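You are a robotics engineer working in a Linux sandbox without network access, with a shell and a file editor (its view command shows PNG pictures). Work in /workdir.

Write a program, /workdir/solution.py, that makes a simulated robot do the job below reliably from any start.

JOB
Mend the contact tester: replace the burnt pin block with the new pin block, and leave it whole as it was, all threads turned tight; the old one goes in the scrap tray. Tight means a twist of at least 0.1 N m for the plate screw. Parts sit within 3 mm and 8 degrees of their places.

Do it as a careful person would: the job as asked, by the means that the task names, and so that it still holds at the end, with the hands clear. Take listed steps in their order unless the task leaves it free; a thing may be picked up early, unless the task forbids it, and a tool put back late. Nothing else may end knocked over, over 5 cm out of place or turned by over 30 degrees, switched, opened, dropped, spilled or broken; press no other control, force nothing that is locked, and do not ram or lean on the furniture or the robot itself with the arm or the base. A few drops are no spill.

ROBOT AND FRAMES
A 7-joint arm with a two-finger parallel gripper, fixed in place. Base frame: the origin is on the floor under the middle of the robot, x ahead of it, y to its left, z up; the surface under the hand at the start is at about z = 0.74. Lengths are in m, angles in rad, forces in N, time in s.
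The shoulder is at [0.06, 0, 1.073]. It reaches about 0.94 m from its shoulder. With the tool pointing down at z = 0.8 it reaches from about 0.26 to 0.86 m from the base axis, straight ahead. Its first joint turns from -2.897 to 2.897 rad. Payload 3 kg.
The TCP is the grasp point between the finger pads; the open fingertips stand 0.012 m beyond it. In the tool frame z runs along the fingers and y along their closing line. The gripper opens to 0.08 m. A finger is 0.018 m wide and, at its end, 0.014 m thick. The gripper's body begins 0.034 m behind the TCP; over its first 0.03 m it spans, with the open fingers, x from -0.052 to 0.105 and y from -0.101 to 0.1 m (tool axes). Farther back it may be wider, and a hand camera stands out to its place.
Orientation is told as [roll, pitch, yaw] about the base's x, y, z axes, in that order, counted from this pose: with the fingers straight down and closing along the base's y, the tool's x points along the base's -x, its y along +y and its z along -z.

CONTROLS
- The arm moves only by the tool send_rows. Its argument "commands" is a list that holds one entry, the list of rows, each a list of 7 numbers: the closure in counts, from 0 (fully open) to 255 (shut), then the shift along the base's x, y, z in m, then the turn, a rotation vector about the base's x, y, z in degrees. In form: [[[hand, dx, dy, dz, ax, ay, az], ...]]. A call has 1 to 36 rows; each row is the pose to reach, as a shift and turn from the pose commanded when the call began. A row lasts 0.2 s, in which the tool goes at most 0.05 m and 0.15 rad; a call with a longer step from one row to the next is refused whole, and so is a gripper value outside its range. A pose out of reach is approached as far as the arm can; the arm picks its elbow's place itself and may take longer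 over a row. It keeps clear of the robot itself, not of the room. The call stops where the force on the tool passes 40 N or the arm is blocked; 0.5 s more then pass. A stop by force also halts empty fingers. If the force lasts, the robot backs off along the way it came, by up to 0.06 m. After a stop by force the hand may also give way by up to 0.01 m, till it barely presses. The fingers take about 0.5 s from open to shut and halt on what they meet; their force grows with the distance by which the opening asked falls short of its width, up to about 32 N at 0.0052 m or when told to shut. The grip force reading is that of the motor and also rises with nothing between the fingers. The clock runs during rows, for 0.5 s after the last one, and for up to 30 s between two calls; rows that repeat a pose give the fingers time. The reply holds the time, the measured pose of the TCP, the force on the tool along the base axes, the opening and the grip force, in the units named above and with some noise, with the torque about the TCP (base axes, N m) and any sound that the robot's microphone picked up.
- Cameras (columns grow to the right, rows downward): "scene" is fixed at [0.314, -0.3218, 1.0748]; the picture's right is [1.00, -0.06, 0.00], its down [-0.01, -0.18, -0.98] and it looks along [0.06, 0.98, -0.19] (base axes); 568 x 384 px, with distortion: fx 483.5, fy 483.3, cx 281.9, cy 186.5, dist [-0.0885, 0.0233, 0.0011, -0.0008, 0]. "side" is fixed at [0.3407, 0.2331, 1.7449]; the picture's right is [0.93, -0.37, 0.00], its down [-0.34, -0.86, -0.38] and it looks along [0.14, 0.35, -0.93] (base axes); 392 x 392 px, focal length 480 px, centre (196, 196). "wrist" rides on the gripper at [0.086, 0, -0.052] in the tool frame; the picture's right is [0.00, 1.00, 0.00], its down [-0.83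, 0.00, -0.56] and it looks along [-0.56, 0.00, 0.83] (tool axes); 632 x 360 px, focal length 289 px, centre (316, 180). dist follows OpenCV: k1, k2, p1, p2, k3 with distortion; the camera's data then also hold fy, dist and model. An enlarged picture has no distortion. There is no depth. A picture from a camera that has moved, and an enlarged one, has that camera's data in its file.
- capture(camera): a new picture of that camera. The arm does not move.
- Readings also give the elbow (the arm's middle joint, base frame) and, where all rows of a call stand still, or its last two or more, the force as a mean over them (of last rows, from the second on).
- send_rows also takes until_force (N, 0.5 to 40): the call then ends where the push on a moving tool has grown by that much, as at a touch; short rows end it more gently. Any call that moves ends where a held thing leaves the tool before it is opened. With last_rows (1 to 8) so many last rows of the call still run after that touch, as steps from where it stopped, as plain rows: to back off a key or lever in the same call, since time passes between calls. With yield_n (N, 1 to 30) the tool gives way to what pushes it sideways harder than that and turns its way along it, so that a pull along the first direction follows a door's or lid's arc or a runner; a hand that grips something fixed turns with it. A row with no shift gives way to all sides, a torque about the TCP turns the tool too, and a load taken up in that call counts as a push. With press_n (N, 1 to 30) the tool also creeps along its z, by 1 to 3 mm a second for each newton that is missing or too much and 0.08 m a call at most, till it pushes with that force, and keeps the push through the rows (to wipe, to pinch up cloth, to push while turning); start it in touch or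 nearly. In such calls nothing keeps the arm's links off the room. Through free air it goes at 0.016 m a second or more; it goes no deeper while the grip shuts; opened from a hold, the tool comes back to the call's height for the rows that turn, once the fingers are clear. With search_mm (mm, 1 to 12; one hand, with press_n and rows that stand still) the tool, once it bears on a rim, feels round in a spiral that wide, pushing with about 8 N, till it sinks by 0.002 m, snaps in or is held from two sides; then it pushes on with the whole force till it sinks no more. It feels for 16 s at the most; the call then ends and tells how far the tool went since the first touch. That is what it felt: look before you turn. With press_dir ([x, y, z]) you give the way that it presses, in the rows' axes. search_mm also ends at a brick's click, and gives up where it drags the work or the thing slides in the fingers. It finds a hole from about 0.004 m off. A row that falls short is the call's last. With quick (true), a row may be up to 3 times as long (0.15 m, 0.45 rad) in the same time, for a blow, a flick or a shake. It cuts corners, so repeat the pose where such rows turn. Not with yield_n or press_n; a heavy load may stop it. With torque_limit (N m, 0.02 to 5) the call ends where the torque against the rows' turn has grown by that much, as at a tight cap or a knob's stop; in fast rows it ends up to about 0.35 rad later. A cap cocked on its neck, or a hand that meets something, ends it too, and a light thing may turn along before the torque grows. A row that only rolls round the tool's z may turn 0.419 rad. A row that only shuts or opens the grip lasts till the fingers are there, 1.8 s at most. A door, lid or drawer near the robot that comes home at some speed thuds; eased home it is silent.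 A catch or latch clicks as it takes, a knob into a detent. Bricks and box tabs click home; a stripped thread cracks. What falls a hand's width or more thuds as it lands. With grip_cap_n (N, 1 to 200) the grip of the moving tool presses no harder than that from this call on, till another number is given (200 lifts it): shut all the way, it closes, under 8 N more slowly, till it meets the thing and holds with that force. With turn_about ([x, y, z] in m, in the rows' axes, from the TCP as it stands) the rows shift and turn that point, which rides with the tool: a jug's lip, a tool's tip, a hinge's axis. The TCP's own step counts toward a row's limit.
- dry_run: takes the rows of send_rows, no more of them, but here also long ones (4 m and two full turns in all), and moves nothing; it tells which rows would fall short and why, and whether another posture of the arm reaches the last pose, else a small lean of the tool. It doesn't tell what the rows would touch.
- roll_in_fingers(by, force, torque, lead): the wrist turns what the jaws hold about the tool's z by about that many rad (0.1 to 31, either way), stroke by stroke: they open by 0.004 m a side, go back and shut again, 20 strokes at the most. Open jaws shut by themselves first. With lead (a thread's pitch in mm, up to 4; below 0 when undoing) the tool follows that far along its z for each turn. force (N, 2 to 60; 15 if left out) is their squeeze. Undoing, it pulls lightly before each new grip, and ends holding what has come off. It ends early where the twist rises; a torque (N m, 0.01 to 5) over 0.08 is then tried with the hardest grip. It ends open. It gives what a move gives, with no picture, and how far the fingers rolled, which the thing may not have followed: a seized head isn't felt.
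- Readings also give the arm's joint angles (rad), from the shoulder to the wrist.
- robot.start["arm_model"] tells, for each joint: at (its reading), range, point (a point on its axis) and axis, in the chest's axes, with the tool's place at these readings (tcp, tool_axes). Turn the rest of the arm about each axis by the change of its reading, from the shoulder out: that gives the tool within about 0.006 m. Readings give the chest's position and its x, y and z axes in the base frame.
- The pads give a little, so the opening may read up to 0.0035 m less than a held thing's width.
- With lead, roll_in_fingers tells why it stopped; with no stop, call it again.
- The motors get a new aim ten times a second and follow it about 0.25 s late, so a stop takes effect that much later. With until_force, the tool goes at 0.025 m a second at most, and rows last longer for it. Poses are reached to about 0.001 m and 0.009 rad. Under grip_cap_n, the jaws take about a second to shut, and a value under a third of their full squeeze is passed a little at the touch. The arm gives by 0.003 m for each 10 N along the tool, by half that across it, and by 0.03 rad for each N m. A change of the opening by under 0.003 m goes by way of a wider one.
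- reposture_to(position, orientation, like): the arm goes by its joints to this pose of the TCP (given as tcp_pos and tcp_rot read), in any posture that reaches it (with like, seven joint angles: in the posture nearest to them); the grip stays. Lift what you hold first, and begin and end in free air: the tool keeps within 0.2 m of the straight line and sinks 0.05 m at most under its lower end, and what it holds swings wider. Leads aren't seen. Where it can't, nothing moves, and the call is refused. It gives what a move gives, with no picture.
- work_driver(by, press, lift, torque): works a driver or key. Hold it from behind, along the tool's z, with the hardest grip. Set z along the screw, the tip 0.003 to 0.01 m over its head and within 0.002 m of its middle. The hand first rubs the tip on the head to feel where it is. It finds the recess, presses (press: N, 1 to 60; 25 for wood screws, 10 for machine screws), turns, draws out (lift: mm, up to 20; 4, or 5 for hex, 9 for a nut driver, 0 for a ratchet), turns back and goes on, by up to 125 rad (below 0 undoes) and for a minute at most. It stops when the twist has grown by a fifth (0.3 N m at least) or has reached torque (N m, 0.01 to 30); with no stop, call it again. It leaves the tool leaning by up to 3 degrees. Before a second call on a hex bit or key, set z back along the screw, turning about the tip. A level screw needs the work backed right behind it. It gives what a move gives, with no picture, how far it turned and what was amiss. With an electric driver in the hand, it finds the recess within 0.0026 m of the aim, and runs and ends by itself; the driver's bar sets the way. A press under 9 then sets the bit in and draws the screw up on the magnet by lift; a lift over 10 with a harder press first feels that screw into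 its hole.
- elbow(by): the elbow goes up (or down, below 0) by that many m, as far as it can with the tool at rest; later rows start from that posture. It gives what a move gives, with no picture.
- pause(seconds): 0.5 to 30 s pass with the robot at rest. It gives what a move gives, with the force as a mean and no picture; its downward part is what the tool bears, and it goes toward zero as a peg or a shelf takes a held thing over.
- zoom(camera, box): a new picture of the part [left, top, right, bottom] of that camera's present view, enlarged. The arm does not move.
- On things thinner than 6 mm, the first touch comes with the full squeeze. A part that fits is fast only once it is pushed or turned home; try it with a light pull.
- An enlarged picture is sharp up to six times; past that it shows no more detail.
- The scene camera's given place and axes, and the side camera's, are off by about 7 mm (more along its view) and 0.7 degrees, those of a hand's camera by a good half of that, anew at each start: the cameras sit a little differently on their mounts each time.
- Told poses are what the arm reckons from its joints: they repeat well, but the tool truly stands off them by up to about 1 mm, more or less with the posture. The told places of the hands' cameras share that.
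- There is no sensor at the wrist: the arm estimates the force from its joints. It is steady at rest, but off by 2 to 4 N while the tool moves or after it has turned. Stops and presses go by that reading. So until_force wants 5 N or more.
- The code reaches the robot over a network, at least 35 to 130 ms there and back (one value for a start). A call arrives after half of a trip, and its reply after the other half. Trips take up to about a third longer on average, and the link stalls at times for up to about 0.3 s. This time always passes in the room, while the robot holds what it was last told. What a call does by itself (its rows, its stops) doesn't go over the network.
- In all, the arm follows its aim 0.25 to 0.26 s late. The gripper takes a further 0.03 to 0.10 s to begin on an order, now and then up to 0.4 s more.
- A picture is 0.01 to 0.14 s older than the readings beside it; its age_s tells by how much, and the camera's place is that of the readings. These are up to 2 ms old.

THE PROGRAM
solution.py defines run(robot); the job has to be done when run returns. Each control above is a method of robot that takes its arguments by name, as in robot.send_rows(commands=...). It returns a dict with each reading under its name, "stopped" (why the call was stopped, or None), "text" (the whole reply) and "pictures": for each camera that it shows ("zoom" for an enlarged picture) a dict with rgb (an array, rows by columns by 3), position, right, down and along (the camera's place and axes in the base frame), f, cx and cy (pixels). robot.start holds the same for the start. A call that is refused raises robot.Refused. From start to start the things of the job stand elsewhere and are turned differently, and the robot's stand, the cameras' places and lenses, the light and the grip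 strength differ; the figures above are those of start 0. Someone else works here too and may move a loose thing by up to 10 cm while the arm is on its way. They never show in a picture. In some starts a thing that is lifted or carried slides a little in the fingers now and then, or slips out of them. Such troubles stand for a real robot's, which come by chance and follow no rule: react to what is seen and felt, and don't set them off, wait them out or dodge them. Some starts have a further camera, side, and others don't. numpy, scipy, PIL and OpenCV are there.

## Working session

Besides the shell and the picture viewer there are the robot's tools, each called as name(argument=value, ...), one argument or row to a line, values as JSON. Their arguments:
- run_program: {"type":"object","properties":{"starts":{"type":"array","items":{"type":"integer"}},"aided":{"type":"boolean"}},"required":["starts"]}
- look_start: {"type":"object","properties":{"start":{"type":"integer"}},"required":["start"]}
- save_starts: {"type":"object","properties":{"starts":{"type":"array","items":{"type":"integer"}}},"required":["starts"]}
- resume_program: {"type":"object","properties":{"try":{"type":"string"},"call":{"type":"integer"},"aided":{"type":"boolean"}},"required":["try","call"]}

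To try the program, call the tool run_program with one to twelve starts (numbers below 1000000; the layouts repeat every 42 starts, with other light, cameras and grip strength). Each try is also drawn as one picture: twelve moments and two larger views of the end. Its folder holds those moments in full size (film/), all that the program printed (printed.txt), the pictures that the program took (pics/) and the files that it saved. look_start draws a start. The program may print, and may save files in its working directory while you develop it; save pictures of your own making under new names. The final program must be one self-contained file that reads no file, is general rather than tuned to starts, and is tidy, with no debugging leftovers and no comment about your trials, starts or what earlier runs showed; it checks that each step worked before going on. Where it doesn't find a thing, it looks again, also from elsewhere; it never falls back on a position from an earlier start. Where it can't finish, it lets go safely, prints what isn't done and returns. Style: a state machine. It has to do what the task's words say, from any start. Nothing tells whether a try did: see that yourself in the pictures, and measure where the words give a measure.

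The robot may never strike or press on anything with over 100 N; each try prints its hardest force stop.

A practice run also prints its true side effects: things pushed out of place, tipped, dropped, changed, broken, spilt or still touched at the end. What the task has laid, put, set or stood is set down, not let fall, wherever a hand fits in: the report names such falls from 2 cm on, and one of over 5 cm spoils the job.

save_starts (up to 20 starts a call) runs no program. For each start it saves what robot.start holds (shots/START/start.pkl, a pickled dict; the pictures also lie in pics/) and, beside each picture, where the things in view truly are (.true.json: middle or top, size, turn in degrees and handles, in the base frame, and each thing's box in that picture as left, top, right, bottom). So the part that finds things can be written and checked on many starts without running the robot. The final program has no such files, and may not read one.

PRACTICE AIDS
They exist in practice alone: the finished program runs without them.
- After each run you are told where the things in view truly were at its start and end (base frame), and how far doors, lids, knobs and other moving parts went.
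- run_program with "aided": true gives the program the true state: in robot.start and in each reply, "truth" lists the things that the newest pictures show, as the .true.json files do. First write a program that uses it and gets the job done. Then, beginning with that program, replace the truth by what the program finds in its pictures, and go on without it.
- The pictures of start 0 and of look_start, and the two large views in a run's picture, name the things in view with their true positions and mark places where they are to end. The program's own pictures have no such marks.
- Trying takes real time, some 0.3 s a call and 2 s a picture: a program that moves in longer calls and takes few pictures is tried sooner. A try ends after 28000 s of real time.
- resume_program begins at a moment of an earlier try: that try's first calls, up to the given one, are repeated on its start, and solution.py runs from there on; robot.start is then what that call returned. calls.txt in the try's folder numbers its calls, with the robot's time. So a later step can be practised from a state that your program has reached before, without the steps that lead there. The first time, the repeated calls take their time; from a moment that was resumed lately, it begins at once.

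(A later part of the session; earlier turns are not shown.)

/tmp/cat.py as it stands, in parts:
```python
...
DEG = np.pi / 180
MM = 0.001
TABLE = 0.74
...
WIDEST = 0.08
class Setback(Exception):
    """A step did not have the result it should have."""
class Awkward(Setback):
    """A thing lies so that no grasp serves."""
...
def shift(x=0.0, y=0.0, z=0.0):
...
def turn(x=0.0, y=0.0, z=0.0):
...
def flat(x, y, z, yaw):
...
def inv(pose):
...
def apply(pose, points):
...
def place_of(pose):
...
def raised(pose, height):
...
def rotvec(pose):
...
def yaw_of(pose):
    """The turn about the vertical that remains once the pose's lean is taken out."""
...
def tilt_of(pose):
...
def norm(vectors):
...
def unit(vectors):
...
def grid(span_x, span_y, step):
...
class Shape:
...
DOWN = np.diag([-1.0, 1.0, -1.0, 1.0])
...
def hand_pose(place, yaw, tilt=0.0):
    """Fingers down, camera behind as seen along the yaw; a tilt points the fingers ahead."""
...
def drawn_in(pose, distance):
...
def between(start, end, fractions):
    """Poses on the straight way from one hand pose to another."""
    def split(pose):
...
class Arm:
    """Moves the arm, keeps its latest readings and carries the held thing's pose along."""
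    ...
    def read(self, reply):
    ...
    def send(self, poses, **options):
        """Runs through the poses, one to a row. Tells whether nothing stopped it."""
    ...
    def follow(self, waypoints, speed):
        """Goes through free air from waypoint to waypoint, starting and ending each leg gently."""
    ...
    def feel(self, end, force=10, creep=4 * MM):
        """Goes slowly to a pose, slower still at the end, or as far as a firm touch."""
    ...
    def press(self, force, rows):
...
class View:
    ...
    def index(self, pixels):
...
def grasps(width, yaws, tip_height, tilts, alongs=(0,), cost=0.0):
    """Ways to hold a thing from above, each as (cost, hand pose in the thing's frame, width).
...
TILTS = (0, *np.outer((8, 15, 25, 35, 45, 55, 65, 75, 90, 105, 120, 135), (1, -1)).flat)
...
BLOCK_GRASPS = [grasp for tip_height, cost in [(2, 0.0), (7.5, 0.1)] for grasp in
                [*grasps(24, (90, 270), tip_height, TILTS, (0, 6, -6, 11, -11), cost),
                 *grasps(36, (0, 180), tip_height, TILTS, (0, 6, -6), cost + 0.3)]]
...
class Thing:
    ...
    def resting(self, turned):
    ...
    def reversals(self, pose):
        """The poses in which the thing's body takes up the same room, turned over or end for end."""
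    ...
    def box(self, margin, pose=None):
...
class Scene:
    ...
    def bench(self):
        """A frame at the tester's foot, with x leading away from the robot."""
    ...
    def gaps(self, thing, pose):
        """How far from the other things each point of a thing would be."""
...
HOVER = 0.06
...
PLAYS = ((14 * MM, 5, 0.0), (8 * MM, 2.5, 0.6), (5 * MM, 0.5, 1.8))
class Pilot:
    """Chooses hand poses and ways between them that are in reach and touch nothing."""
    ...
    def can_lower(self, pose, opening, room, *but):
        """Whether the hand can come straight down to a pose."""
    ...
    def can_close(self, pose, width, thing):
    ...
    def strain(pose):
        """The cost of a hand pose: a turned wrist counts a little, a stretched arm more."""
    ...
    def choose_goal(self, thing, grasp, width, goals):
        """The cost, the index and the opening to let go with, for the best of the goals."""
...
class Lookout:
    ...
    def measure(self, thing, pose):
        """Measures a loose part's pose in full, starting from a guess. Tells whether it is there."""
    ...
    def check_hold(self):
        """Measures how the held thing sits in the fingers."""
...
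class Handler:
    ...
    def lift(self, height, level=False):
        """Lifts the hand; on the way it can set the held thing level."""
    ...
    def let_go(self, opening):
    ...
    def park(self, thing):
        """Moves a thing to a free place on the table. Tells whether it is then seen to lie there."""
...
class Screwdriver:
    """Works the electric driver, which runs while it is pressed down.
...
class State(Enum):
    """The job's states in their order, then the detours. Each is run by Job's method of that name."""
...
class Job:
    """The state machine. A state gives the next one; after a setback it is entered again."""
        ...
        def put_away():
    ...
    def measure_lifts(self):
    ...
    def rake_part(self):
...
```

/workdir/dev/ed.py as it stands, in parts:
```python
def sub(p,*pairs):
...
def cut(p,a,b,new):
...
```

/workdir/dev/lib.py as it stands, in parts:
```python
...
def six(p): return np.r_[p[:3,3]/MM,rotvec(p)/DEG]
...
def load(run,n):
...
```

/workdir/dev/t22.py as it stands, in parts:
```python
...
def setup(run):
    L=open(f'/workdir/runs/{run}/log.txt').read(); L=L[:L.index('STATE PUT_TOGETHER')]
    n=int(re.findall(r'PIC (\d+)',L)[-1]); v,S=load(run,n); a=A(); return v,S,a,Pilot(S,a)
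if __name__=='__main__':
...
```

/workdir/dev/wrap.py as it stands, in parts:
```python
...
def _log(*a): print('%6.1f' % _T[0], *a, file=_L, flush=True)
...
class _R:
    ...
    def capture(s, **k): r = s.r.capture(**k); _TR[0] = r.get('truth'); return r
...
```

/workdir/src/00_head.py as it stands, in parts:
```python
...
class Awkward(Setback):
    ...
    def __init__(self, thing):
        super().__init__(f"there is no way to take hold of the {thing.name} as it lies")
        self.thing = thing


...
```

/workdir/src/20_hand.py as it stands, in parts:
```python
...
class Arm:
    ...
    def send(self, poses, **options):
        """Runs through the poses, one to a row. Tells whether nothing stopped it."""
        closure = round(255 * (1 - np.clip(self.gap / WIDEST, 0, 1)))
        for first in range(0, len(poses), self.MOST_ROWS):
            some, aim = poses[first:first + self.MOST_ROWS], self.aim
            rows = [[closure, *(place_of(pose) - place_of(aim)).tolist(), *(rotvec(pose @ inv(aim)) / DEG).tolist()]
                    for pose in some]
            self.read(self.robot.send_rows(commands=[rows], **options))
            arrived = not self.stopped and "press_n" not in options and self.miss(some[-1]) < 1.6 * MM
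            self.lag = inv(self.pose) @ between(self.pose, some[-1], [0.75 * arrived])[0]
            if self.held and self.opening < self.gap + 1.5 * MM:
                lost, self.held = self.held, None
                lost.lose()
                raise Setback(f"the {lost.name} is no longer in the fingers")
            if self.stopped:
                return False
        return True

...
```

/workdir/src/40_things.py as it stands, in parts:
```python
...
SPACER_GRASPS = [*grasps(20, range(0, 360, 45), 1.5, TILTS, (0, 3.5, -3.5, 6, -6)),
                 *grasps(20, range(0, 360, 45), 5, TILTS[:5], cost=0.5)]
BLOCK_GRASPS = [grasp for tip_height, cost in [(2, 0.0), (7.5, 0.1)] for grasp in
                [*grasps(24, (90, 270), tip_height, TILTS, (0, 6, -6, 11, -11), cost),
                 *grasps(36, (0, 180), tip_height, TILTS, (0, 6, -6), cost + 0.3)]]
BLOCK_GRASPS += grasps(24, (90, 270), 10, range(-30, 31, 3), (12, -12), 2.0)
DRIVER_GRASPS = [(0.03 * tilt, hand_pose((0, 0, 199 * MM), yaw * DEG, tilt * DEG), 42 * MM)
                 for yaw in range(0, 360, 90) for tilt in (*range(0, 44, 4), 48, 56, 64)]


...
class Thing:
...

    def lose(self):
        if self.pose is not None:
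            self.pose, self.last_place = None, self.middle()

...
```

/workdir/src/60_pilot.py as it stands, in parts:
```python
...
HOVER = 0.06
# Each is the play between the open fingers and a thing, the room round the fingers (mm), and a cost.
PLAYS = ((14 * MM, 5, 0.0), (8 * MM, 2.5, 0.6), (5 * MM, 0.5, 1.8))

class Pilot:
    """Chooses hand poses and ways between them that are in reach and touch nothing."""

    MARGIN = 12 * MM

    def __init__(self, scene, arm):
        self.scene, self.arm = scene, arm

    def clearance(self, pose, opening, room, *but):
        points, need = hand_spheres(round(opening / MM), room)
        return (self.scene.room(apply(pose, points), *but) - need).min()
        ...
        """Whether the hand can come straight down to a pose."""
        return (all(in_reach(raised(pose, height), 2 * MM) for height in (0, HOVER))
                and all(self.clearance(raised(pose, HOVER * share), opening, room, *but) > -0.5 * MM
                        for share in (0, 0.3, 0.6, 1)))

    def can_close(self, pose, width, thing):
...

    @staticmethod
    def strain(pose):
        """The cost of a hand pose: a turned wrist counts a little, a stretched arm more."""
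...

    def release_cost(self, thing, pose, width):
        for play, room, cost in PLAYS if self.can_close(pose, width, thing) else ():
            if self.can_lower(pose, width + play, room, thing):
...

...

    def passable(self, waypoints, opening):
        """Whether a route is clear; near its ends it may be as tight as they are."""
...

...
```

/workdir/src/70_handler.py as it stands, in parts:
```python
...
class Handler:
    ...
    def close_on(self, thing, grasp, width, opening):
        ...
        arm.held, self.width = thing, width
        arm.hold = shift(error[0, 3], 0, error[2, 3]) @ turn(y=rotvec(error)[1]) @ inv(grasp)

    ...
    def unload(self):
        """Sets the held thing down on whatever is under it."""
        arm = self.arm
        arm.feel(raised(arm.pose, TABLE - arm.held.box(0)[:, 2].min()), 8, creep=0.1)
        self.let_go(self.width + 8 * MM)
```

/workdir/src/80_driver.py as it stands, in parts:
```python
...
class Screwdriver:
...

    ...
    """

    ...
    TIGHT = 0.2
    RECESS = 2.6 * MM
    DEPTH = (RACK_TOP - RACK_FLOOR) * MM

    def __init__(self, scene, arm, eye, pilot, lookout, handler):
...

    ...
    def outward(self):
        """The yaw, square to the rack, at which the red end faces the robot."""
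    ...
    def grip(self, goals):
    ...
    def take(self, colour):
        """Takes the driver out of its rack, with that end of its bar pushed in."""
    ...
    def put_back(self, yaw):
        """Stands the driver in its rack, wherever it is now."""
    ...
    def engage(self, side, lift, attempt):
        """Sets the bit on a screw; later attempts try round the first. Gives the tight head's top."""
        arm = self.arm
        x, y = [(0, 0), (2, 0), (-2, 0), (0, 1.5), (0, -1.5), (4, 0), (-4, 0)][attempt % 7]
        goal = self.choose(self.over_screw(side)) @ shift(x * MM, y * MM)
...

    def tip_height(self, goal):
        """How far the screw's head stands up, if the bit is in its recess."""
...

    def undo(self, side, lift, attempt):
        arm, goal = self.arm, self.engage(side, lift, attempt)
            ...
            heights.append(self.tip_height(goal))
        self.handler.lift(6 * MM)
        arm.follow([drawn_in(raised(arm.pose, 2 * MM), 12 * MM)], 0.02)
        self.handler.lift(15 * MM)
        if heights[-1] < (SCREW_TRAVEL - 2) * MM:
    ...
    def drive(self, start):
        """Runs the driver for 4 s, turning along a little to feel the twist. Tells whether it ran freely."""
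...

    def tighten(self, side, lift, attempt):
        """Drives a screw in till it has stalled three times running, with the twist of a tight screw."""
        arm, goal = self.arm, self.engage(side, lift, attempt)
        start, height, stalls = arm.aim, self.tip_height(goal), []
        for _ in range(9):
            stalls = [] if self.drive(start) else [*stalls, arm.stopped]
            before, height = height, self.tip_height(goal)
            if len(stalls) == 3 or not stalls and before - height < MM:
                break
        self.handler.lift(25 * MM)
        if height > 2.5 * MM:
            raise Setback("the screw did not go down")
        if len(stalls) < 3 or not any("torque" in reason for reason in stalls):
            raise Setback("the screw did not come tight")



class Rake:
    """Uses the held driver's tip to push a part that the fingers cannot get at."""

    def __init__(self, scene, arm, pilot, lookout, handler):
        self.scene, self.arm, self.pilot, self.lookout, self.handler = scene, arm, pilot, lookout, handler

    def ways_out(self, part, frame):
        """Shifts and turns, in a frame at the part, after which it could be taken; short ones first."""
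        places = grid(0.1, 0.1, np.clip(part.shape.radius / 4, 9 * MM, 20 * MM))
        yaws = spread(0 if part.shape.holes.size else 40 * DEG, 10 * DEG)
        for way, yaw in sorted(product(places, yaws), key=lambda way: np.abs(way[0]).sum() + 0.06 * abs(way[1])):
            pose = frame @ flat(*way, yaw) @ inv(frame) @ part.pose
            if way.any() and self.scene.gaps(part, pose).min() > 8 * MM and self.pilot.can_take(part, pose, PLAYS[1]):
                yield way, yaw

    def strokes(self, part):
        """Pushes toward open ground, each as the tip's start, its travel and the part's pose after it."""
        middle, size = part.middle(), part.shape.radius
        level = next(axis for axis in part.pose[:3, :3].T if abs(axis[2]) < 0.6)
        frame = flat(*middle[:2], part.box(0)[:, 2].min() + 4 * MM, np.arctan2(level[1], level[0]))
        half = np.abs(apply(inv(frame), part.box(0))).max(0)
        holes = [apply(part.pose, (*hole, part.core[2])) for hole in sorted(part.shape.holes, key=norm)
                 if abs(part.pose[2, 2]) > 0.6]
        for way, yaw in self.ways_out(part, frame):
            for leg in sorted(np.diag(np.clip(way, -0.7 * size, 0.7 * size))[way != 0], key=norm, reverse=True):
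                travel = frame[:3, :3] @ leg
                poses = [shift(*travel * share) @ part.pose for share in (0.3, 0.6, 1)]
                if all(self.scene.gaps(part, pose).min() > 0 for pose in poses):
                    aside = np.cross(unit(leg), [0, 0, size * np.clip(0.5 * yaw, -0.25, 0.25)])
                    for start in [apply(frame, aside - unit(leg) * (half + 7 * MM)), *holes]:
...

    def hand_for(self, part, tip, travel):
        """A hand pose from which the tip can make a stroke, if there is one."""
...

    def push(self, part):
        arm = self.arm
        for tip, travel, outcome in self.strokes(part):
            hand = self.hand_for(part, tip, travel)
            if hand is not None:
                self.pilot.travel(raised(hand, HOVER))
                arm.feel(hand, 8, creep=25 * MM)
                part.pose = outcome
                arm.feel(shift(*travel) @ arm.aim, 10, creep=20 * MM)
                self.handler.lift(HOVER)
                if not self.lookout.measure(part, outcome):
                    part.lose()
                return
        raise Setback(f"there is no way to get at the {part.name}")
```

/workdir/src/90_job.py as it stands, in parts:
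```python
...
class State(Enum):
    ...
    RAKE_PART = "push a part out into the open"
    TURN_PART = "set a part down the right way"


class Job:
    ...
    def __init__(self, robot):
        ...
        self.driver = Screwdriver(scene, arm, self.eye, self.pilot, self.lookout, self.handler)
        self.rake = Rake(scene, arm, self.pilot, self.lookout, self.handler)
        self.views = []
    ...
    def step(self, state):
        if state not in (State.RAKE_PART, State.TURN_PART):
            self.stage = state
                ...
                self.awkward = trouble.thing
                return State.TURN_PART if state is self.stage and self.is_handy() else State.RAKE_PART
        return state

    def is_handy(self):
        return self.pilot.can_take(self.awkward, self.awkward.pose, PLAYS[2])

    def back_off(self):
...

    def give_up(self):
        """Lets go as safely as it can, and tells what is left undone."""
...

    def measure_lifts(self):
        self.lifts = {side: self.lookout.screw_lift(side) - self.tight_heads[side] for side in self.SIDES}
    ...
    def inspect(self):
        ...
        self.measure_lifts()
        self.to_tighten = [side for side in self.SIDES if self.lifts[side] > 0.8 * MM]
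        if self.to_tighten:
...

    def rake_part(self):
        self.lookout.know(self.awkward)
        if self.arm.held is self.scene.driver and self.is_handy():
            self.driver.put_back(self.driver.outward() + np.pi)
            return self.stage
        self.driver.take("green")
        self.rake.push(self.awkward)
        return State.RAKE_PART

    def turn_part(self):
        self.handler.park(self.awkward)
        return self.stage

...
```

```bash
cd /workdir; cp -r src /tmp/src_023
cd dev; cat ed.py; cat x2.py; cat ../build.sh; cat > e1.py <<'E'
from ed import *
cut('60','# Each is the play','\n\nclass Pilot','''# A manner in which the open fingers come round a thing: their play, the room round them in mm, its
# cost, and how far aside they come down, so that in shutting they sweep the thing along the table.
Manner = namedtuple("Manner", "play room cost aside")
CENTRED = [Manner(14 * MM, 5, 0.0, 0), Manner(8 * MM, 2.5, 0.6, 0), Manner(5 * MM, 0.5, 1.8, 0)]
SWEEPING = [Manner((8 + 2 * abs(aside)) * MM, 1.5, 1.5, aside * MM) for aside in (12, -12, 24, -24)]
''')
sub('60',('''        for play, room, cost in PLAYS if''','''        for play, room, cost, _ in CENTRED if'''))
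cut('60','    @staticmethod\n    def from_above','    def passable','''    def options(self, thing, pose):
        """The ways to come at a thing from above, the cheapest first: cost, grasp, width and manner."""
        slides = thing.box(0, pose)[:, 2].min() < TABLE + 3 * MM
        options = [(cost + manner.cost + self.strain(pose @ grasp), grasp @ shift(y=manner.aside), width, manner)
                   for cost, grasp, width in thing.grasps if tilt_of(pose @ grasp @ DOWN) < 50 * DEG
                   for manner in CENTRED + SWEEPING * bool(slides) if width + manner.play < WIDEST + MM]
        return sorted(options, key=lambda option: option[0])

    def serves(self, thing, hand, width, manner, *but):
        return self.can_lower(hand, width + manner.play, manner.room, *but) and self.can_close(hand, width, thing)

    def can_take(self, thing, pose):
        """Whether the fingers could get at a thing that lay in this pose."""
        return any(self.serves(thing, pose @ grasp, width, manner, thing)
                   for _, grasp, width, manner in self.options(thing, pose))

    def choose_grasp(self, thing, goals):
        """The grasp, its width and the opening to come with that best serve one of the goals."""
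        least, best = np.inf, None
        for cost, grasp, width, manner in self.options(thing, thing.pose):
            if cost + min(extra for extra, _ in goals) >= least:
                break
            if self.serves(thing, thing.pose @ grasp, width, manner):
                cost += self.choose_goal(thing, thing.centred(grasp), width, goals)[0]
                if cost < least:
                    least, best = cost, (grasp, width, width + manner.play)
        if best is None:
            raise Awkward(thing)
        return best

''')
sub('40',('''    def lose(self):''','''    def centred(self, grasp):
        """What becomes of a grasp once the fingers have shut."""
        return grasp @ shift(y=apply(inv(grasp), self.core)[1])

    def lose(self):'''),
('''                 *grasps(20, range(0, 360, 45), 5, TILTS[:5], cost=0.5)]
''','''                 *grasps(20, range(0, 360, 45), 5, TILTS[:5], cost=0.5),
                 *[(3.0, shift(z=7 * MM) @ turn(z=roll * DEG) @ turn(x=side * np.pi / 2) @ shift(z=-5 * MM), 14 * MM)
                   for roll, side in product(range(0, 360, 15), (1, -1))]]
'''),
("(7.5, 0.1)","(8.3, 0.1)"),
('''BLOCK_GRASPS += grasps(24, (90, 270), 10, range(-30, 31, 3), (12, -12), 2.0)
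''','''BLOCK_GRASPS += grasps(24, (90, 270), 10, range(-30, 31, 3), (12, -12), 2.0)
BLOCK_GRASPS += grasps(42.5, [base + side * corner for base, side, corner in product((0, 180), (1, -1), (26, 34, 42))],
                       5, range(-25, 26, 5), cost=2.0)
'''))
sub('70',("turn(y=rotvec(error)[1]) @ inv(grasp)","turn(y=rotvec(error)[1]) @ inv(thing.centred(grasp))"))
sub('20',('''                lost.lose()
''','''                lost.lose()
                self.grip(self.gap + 7 * MM)
'''))
sub('80',("[(0, 0), (2, 0), (-2, 0), (0, 1.5), (0, -1.5), (4, 0), (-4, 0)][attempt % 7]","[(0, 0), (0, 0), (1.5, 0), (-1.5, 0), (0, 1.5), (0, -1.5)][attempt % 6]"),
('''        self.handler.lift(6 * MM)
        arm.follow([drawn_in(raised(arm.pose, 2 * MM), 12 * MM)], 0.02)
''','''        self.ease_off()
        self.handler.lift(5 * MM)
        arm.follow([drawn_in(raised(arm.pose, MM), 12 * MM)], 0.02)
'''),
('''    def undo(self''','''    def ease_off(self):
        self.arm.send([raised(self.arm.aim, 4 * MM)] * 2)

    def undo(self'''))
cut('80','    def tighten','class Rake','''    def tighten(self, side, lift, attempt):
        """Drives a screw down till it has twice stalled the driver, with the twist of a tight screw."""
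        goal = self.engage(side, lift, attempt)
        start, height, stalls = self.arm.aim, self.tip_height(goal), 0
        for _ in range(7):
            stalled = not self.drive(start)
            before, height = height, self.tip_height(goal)
            stalls += stalled and height < self.SEATED
            if stalls == 2 or not stalled and height > max(self.SEATED, before - MM):
                break
        self.ease_off()
        self.handler.lift(25 * MM)
        if stalls < 2:
            raise Setback("the screw did not come tight" if height < self.SEATED else "the screw did not go down")


''')
sub('80',("    RECESS = 2.6 * MM\n","    RECESS, SEATED = 2.6 * MM, 2.5 * MM\n"))
cut('80','    def ways_out','    def hand_for','''    def ways_out(self, part, frame):
        """Shifts along a frame's axes after which the part could be taken, the short ones first."""
        for way in sorted(grid(0.08, 0.08, 0.02), key=lambda way: np.abs(way).sum())[1:]:
            pose = shift(*frame[:3, :3] @ way) @ part.pose
            if self.scene.gaps(part, pose).min() > 8 * MM and self.pilot.can_take(part, pose):
                yield way

    def strokes(self, part):
        """Pushes toward open ground, each as the tip's start and the part's travel."""
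        middle, size = part.middle(), max(part.shape.radius, 20 * MM)
        level = next(axis for axis in part.pose[:3, :3].T if abs(axis[2]) < 0.6)
        frame = flat(*middle[:2], part.box(0)[:, 2].min() + 4 * MM, np.arctan2(level[1], level[0]))
        half = np.abs(apply(inv(frame), part.box(0))).max(0)
        holes = [apply(part.pose, (*hole, part.core[2])) for hole in sorted(part.shape.holes, key=norm)
                 if abs(part.pose[2, 2]) > 0.6]
        for way in self.ways_out(part, frame):
            for leg in sorted(np.diag(np.clip(way, -size, size))[way != 0], key=norm, reverse=True):
                travel = frame[:3, :3] @ leg
                if all(self.scene.gaps(part, shift(*travel * share) @ part.pose).min() > 0 for share in (0.3, 0.6, 1)):
                    for start in [apply(frame, -unit(leg) * (half + 7 * MM)), *holes]:
                        yield start, travel

''')
s=open('../src/80_driver.py').read(); s=s[:s.index('    def push(self, part)')]+'''    def push(self, part):
        arm = self.arm
        for tip, travel in self.strokes(part):
            stroke = travel + 4 * MM * unit(travel)
            hand = self.hand_for(part, tip, stroke)
            if hand is not None:
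                self.pilot.travel(raised(hand, HOVER))
                arm.feel(hand, 8, creep=25 * MM)
                part.pose = shift(*travel) @ part.pose
                arm.feel(shift(*stroke) @ arm.aim, 10, creep=20 * MM)
                self.handler.lift(HOVER)
                return
        raise Setback(f"there is no way to get at the {part.name}")


'''
open('../src/80_driver.py','w').write(s)
sub('80',('''    def __init__(self, scene, arm, pilot, lookout, handler):
        self.scene, self.arm, self.pilot, self.lookout, self.handler = scene, arm, pilot, lookout, handler
''','''    def __init__(self, scene, arm, pilot, handler):
        self.scene, self.arm, self.pilot, self.handler = scene, arm, pilot, handler
'''))
sub('90',("Rake(scene, arm, self.pilot, self.lookout, self.handler)","Rake(scene, arm, self.pilot, self.handler)"),
('''    TURN_PART = "set a part down the right way"
''','''    STOW_RAKE = "put the driver away and look at the pushed part"
    TURN_PART = "set a part down the right way"


STAGES = list(State)[:list(State).index(State.DONE)]
'''),
("        if state not in (State.RAKE_PART, State.TURN_PART):","        if state in STAGES:"),
('''                return State.TURN_PART if state is self.stage and self.is_handy() else State.RAKE_PART
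        return state

    def is_handy(self):
        return self.pilot.can_take(self.awkward, self.awkward.pose, PLAYS[2])
''','''                handy = state in STAGES and self.pilot.can_take(self.awkward, self.awkward.pose)
                return State.TURN_PART if handy else State.RAKE_PART
        return state
'''),
("if self.lifts[side] > 0.8 * MM","if self.lifts[side] > 1.5 * MM"))
cut('90','    def give_up','    def measure_lifts','''    def put_away(self):
        if self.arm.held is self.scene.driver:
            self.driver.put_back(self.driver.first_yaw)
        elif self.arm.held:
            self.handler.park(self.arm.held)

    def give_up(self):
        """Lets go as safely as it can, and tells what is left undone."""
        for way in (self.back_off, self.put_away, self.handler.unload):
            with suppress(Setback, self.robot.Refused):
                way()
        print("Not done:", "; ".join(state.value for state in STAGES[STAGES.index(self.stage):]) + ".")

''')
cut('90','    def rake_part','    def turn_part','''    def rake_part(self):
        self.driver.take("green")
        self.rake.push(self.awkward)
        return State.STOW_RAKE

    def stow_rake(self):
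        self.driver.put_back(self.driver.outward() + np.pi)
        if not self.lookout.measure(self.awkward, self.awkward.pose):
            self.awkward.lose()
        return self.stage

''')
sub('70',('''        """Sets the held thing down on whatever is under it."""
        arm = self.arm
        arm.feel(raised(arm.pose, TABLE - arm.held.box(0)[:, 2].min()), 8, creep=0.1)
        self.let_go(self.width + 8 * MM)
''','''        """Sets the held thing, if there is one, down on whatever is under it."""
        arm = self.arm
        if arm.held:
            arm.feel(raised(arm.pose, TABLE - arm.held.box(0)[:, 2].min()), 8, creep=0.1)
            self.let_go(self.width + 8 * MM)
'''))
E
python e1.py; cat > t24.py <<'E'
from t22 import *
def goals(S,part):
    seat=S.seats[part]; ways=[seat,part.reversals(seat)[0]] if part in S.spacers else [seat]
    return [(0.,S.base.pose@w@turn(z=y)) for w in ways for y in np.arange(0,359*DEG,max(part.period,45*DEG))]
def cg(P,part,G):
    t=time.time()
    try: g=P.choose_grasp(part,G); print('  grasp',six(g[0]@DOWN)[:3],'hand yaw %.0f tilt %.0f'%(yaw_of(inv(P.scene.base.pose)@part.pose@g[0]@DOWN)/DEG,tilt_of(part.pose@g[0]@DOWN)/DEG),g[1:],'%.1fs'%(time.time()-t)); return True
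    except Awkward: print('  AWK %.1fs'%(time.time()-t))
if __name__=='__main__':
  for s in (5,18,34,7,36,38):
    v,S,a,P=setup(f'023_start{s}'); print(s); D=Rake(S,a,P,None); part=S.fresh
    for i in range(5):
        a.held=None
        if cg(P,part,goals(S,part)): break
        t=time.time(); a.held=S.driver; a.hold=inv(hand_pose((0,0,.199),np.pi,20*DEG))
        for tip,tr in D.strokes(part):
            h=D.hand_for(part,tip,tr+4*MM*unit(tr)); print('  stroke',apply(inv(S.base.pose),tip)/MM,h is not None)
            if h is not None: part.pose=shift(*tr)@part.pose; print('  ->',six(inv(S.base.pose)@part.pose).round(),tilt_of(h@a.hold)//DEG,'%.1f'%(time.time()-t)); break
        else: print('none'); break
E
timeout 550 python t24.py
```

```text
def sub(p,*pairs):
    import glob
    p=glob.glob('/workdir/src/'+p+'*')[0]; s=open(p).read()
    for a,b in pairs:
        assert s.count(a)==1,(p,a,s.count(a)); s=s.replace(a,b)
    open(p,'w').write(s)
def cut(p,a,b,new):
    import glob
    p=glob.glob('/workdir/src/'+p+'*')[0]; s=open(p).read()
    assert s.count(a)==1,(a,s.count(a)); i=s.index(a); j=s.index(b,i+1) if b else len(s)
    open(p,'w').write(s[:i]+new+s[j:])

def _tight(self, side, attempt):
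    arm, goal = self.arm, self.engage(side, attempt)
    arm.feel(raised(goal, (SCREW_TRAVEL + 1) * MM) @ inv(arm.hold), 8, creep=10 * MM)
    arm.press(self.TOUCH, 6)
    self.tip_height(goal); stops = 0
    for _ in range(8):
        tip = place_of(self.thing.pose)
        poses = [swung(arm.aim, tip, -k * (0.1 if side > 0 else 0.25) * DEG) for k in range(1, 21)]
        if not arm.send(poses, press_n=self.RUN, press_dir=[0, 0, -1], torque_limit=0.2 if side > 0 else 0.25): stops += 1
        self.tip_height(goal)
        if stops == 3: break
    self.handler.lift(25 * MM)
    self.lookout.check_hold()
Screwdriver.tighten = _tight
Job.find_new_block = lambda s: State.UNDO_SCREWS
Job.take_apart = lambda s: State.TIGHTEN_SCREWS
def _rd(s):
    s.driver.put_back(s.driver.first_yaw); [s.lookout.screw_lift(k) for k in s.SIDES]; return State.DONE
Job.return_driver = _rd
#!/bin/bash
cd /workdir; cat src/*.py > solution.py; [ "$1" = final ] || cat dev/wrap.py $1 >> solution.py
cd /tmp && python -c "exec(open('/workdir/solution.py').read())" && echo built
5
  grasp [-12.     0.    21.44] hand yaw 81 tilt 8 (0.024, 0.056) 1.3s
18
  AWK 2.8s
  stroke [-33.26  68.32   3.62] True
  -> [ -1. 100.  -0.   1.   1. 134.] 0.0 0.4
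  AWK 2.0s
  stroke [-13.75 113.67   3.62] True
  -> [ 13.  86.  -0.   1.   1. 134.] 0.0 0.6
  AWK 3.1s
  stroke [-4.98 67.87  3.62] True
  -> [ 28.  99.  -0.   1.   1. 134.] 0.0 0.5
  AWK 2.1s
  stroke [ 14.53 113.22   3.62] True
  -> [ 42.  85.  -0.   1.   1. 134.] 0.0 0.6
  AWK 3.3s
  stroke [23.3  67.42  3.62] True
  -> [ 56.  99.  -0.   1.   1. 134.] 0.0 1.1
34
  grasp [ 0.   0.  20.3] hand yaw 100 tilt 1 (0.024, 0.038) 0.7s
7
  grasp [ 0.   0.  20.3] hand yaw 68 tilt 2 (0.036000000000000004, 0.05) 0.4s
36
  grasp [-6.    0.   22.22] hand yaw 117 tilt 15 (0.036000000000000004, 0.041) 5.3s
38
  AWK 0.6s
  stroke [ 88.69 123.28   4.06] True
  -> [  49.  121.    0.   -1.    1. -176.] 9.0 9.4
  AWK 0.6s
  stroke [ 47.75 145.66   4.06] True
  -> [  51.  101.    0.   -1.    1. -176.] 9.0 2.1
  grasp [12.   12.   24.43] hand yaw -86 tilt 21 (0.024, 0.056) 1.5s
```

```bash
cd /workdir/dev; python - <<'E'
from ed import *
cut('40','BLOCK_GRASPS = [','DRIVER_GRASPS','''CORNER_TO_CORNER = [base + side * angle for base, side, angle in product((0, 180), (1, -1), (26, 34, 42))]
BLOCK_GRASPS = [grasp for tip_height, cost in [(2, 0.0), (8.3, 0.1)] for grasp in
                [*grasps(24, (90, 270), tip_height, TILTS, (0, 6, -6, 11, -11), cost),
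                 *grasps(36, (0, 180), tip_height, TILTS, (0, 6, -6), cost + 0.3),
                 *grasps(42.5, CORNER_TO_CORNER, tip_height, TILTS[:7], cost=cost + 2.0)]]
BLOCK_GRASPS += grasps(24, (90, 270), 10, range(-30, 31, 3), (12, -12), 2.0)
''')
E
sed -i 's/for s in (5,18,34,7,36,38)/for s in (18,36)/' t24.py; timeout 550 python t24.py; ../L 023_36 CHOOSE | sed -n 11,13p
cat > t25.py <<'E'
from t24 import *
import re
L=open('/workdir/runs/023_start4/log.txt').read(); L=L[:L.index('there is no way to take hold')]
v,S=load('023_start4',int(re.findall(r'PIC (\d+)',L)[-1])); a=A(); P=Pilot(S,a); part=S.spacers[0]
print(six(inv(S.base.pose)@part.pose))
rests=[*part.rests,part.resting(turn(x=25*DEG)),part.resting(turn(y=25*DEG))]
fs=[(3*tilt_of(r),S.base.pose@shift(.15,-.2,0)@turn(z=y)@r) for r in sorted(rests,key=tilt_of) for k in range(4) for y in np.arange(8)*np.pi/4]
fs=[(c+1-g[:3,2]@S.bench[:3,1],g) for c,g in fs]
for k in range(2):
    t=time.time(); g=P.choose_grasp(part,fs); G=fs[P.choose_goal(part,part.centred(g[0]),g[1],fs)[1]][1]; print(six(inv(S.base.pose)@part.pose@g[0]@DOWN),g[1:],six(inv(S.base.pose)@G),time.time()-t); part.pose=G
E
python t25.py
```

```text
18
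  grasp [ 0.    0.   22.22] hand yaw -88 tilt 14 (0.0425, 0.0565) 0.9s
36
  grasp [ 0.   0.  20.3] hand yaw 91 tilt 1 (0.0425, 0.0565) 2.4s
 561.4 CHOOSE_GRASP (array([-6. , 0. , 13.5]), (179.0), (0.0), (0.058, 0.07200000000000001))
 605.7 CHOOSE_GRASP (array([ 0., 0., 199.]), (179.0), (0.0), (0.042, 0.056))
[ 65.09 -79.82  10.28  71.94 -65.33 -65.13]
[ 58.23 -81.79  15.09  12.36 -11.5   94.93] (0.014, 0.028) [ 150.   -200.     10.35   69.28  -69.28  -69.28] 6.061392545700073
[ 134.24 -200.     16.35  -54.13   -0.    171.67] (0.02, 0.028) [ 150.   -200.      4.1    19.61  -19.61  -88.44] 7.177548885345459
```

```bash
cd /workdir/dev; sed -i 's/TILTS\[:7\], cost=cost + 2.0)/TILTS[:7], cost=cost + 4.0)/' ../src/40_things.py
cat > mk.py <<'E'
# mk.py x3.py 37=nest 6=tight ... -> dev/x.py with EXP chosen by the start's scene camera
import sys,pickle,numpy as np
keys={}
for a in sys.argv[2:]:
    s,n=a.split('='); d=pickle.load(open(f'/workdir/shots/{s}/start.pkl','rb'))
    keys[tuple(np.round(d['pictures']['scene']['position'],3).tolist())]=n
open('/workdir/dev/x.py','w').write(open(sys.argv[1]).read()+'''
_run0 = run
def run(robot):
    p = np.array(robot.start['pictures']['scene']['position'])
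    for k, n in %r.items():
        if norm(p - k) < 0.002: print('EXPERIMENT', n); eval('x_' + n)
    _run0(robot)
'''%keys)
E
cat > x3.py <<'E'

def _screws(j, tag):
    p = j.robot.start['pictures']['scene']
    j.robot.capture(camera='scene'); o = []
    for t in _TR[0] or []:
        if t['name'] in ('plate screw', 'nest plate'):
            o.append('%s %s t%s' % (t['name'][:1], apply(inv(j.scene.base.pose), t['centre']) / MM, t['tilt']))
    _log('SCREWS', tag, *sorted(o))
    return [t for t in _TR[0] or [] if t['name'] == 'plate screw' and (t['tilt'] > 9 or t['centre'][2] > .8305)]
def x_nest(way):
    Job.find_new_block = lambda s: State.UNDO_SCREWS
    def go(j):
        S, arm, H = j.scene, j.arm, j.handler
        goal = S.base.pose @ S.seats[S.nest]
        H.take(S.nest, [(0, goal)]); j.lookout.check_hold()
        at = lambda x, y, z: goal @ shift(x * MM, y * MM, z * MM) @ inv(arm.hold)
        def down(x, y, z0, z1): arm.send([at(x, y, z) for z in np.arange(z0, z1 - .01, -1.0)])
        def spiral(z, r):
            n = 24; a = np.arange(1, n + 1) * np.pi / 4; rr = r * np.minimum(np.arange(1, n + 1) / 3, np.linspace(1.15, 0, n)).clip(0, 1)
            arm.send([at(q * np.cos(b), q * np.sin(b), z) for q, b in zip(rr, a)])
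        def up(): arm.follow([at(0, 0, 20)], 0.02)
        k = 0
        for off, wig in [(0, 0), (1, 0), (1.6, 0), (2.2, 2.5), (2.2, 0), (2.8, 2.5), (2.8, 1.5), (2.8, 0), (3.5, 2.5), (3.5, 0)]:
            k += 1; x, y = off * np.cos(way * k), off * np.sin(way * k)
            arm.follow([at(x, y, 13)], 0.03); down(x, y, 13, 8 if wig else 7)
            _screws(j, 'off %.1f' % off)
            arm.follow([at(0, 0, 8 if wig else 7)], 0.01)
            if wig: spiral(8, wig)
            down(0, 0, 7, 1)
            bad = _screws(j, ' seated wig %.1f' % wig)
            for wig in (0, 2.5, 3.5):
                if bad:
                    up(); _screws(j, '  lifted'); arm.follow([at(0, 0, 13)], 0.03); down(0, 0, 13, 8)
                    if wig: spiral(8, wig)
                    down(0, 0, 7, 1); bad = _screws(j, '  again wig %.1f' % wig)
            up()
        down(0, 0, 20, 0); H.let_go(.072)
        return State.DONE
    Job.set_to_drive = go
def x_tight():
    Job.find_new_block = lambda s: State.UNDO_SCREWS
    def undo(self, side, lift, attempt):
        goal = self.engage(side, lift, attempt); h = self.tip_height(goal)
        for _ in range(6):
            self.arm.press(self.RUN, 4)
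            if self.tip_height(goal) > h + MM: break
        self.ease_off(); self.handler.lift(25 * MM)
    Screwdriver.undo = undo
    def cl(s):
        s.measure_lifts(); s.robot.capture(camera='scene'); print([(t['centre'], t['yaw']) for t in _TR[0] if t['name'] == 'plate screw']); return State.TIGHTEN_SCREWS
    Job.check_loose = cl
    old = Screwdriver.drive
    def drive(s, start):
        r = old(s, start); _J[0].robot.capture(camera='scene'); _log('YAWS', r, [(t['centre'][2], t['yaw']) for t in _TR[0] if t['name'] == 'plate screw']); return r
    Screwdriver.drive = drive
    def _rd(s): s.driver.put_back(s.driver.first_yaw); s.measure_lifts(); return State.DONE
    Job.return_driver = _rd
def x_drop(name, share, until='TAKE_APART'):
    old, done = Arm.follow, []
    def follow(s, w, speed):
        if s.held and name in s.held.name and not done and norm(place_of(w[-1]) - place_of(s.pose)) > .05:
            done.append(1); old(s, [*w[:-1], between(([s.pose] + w)[-2], w[-1], [share])[0]], speed)
            s.robot.send_rows(commands=[[[int(255 * (1 - (s.opening + .004) / .08)), 0, 0, 0, 0, 0, 0]] * 2]); _log('DROPPED')
        return old(s, w, speed)
    Arm.follow = follow
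E
python mk.py x3.py 37='nest(1.571)' 6='nest(2.4)' 8='tight()' 9='drop("driver",0.6)' 10='drop("nest",0.6)'; cd ..; ./build.sh dev/x.py
```

```text
built
```

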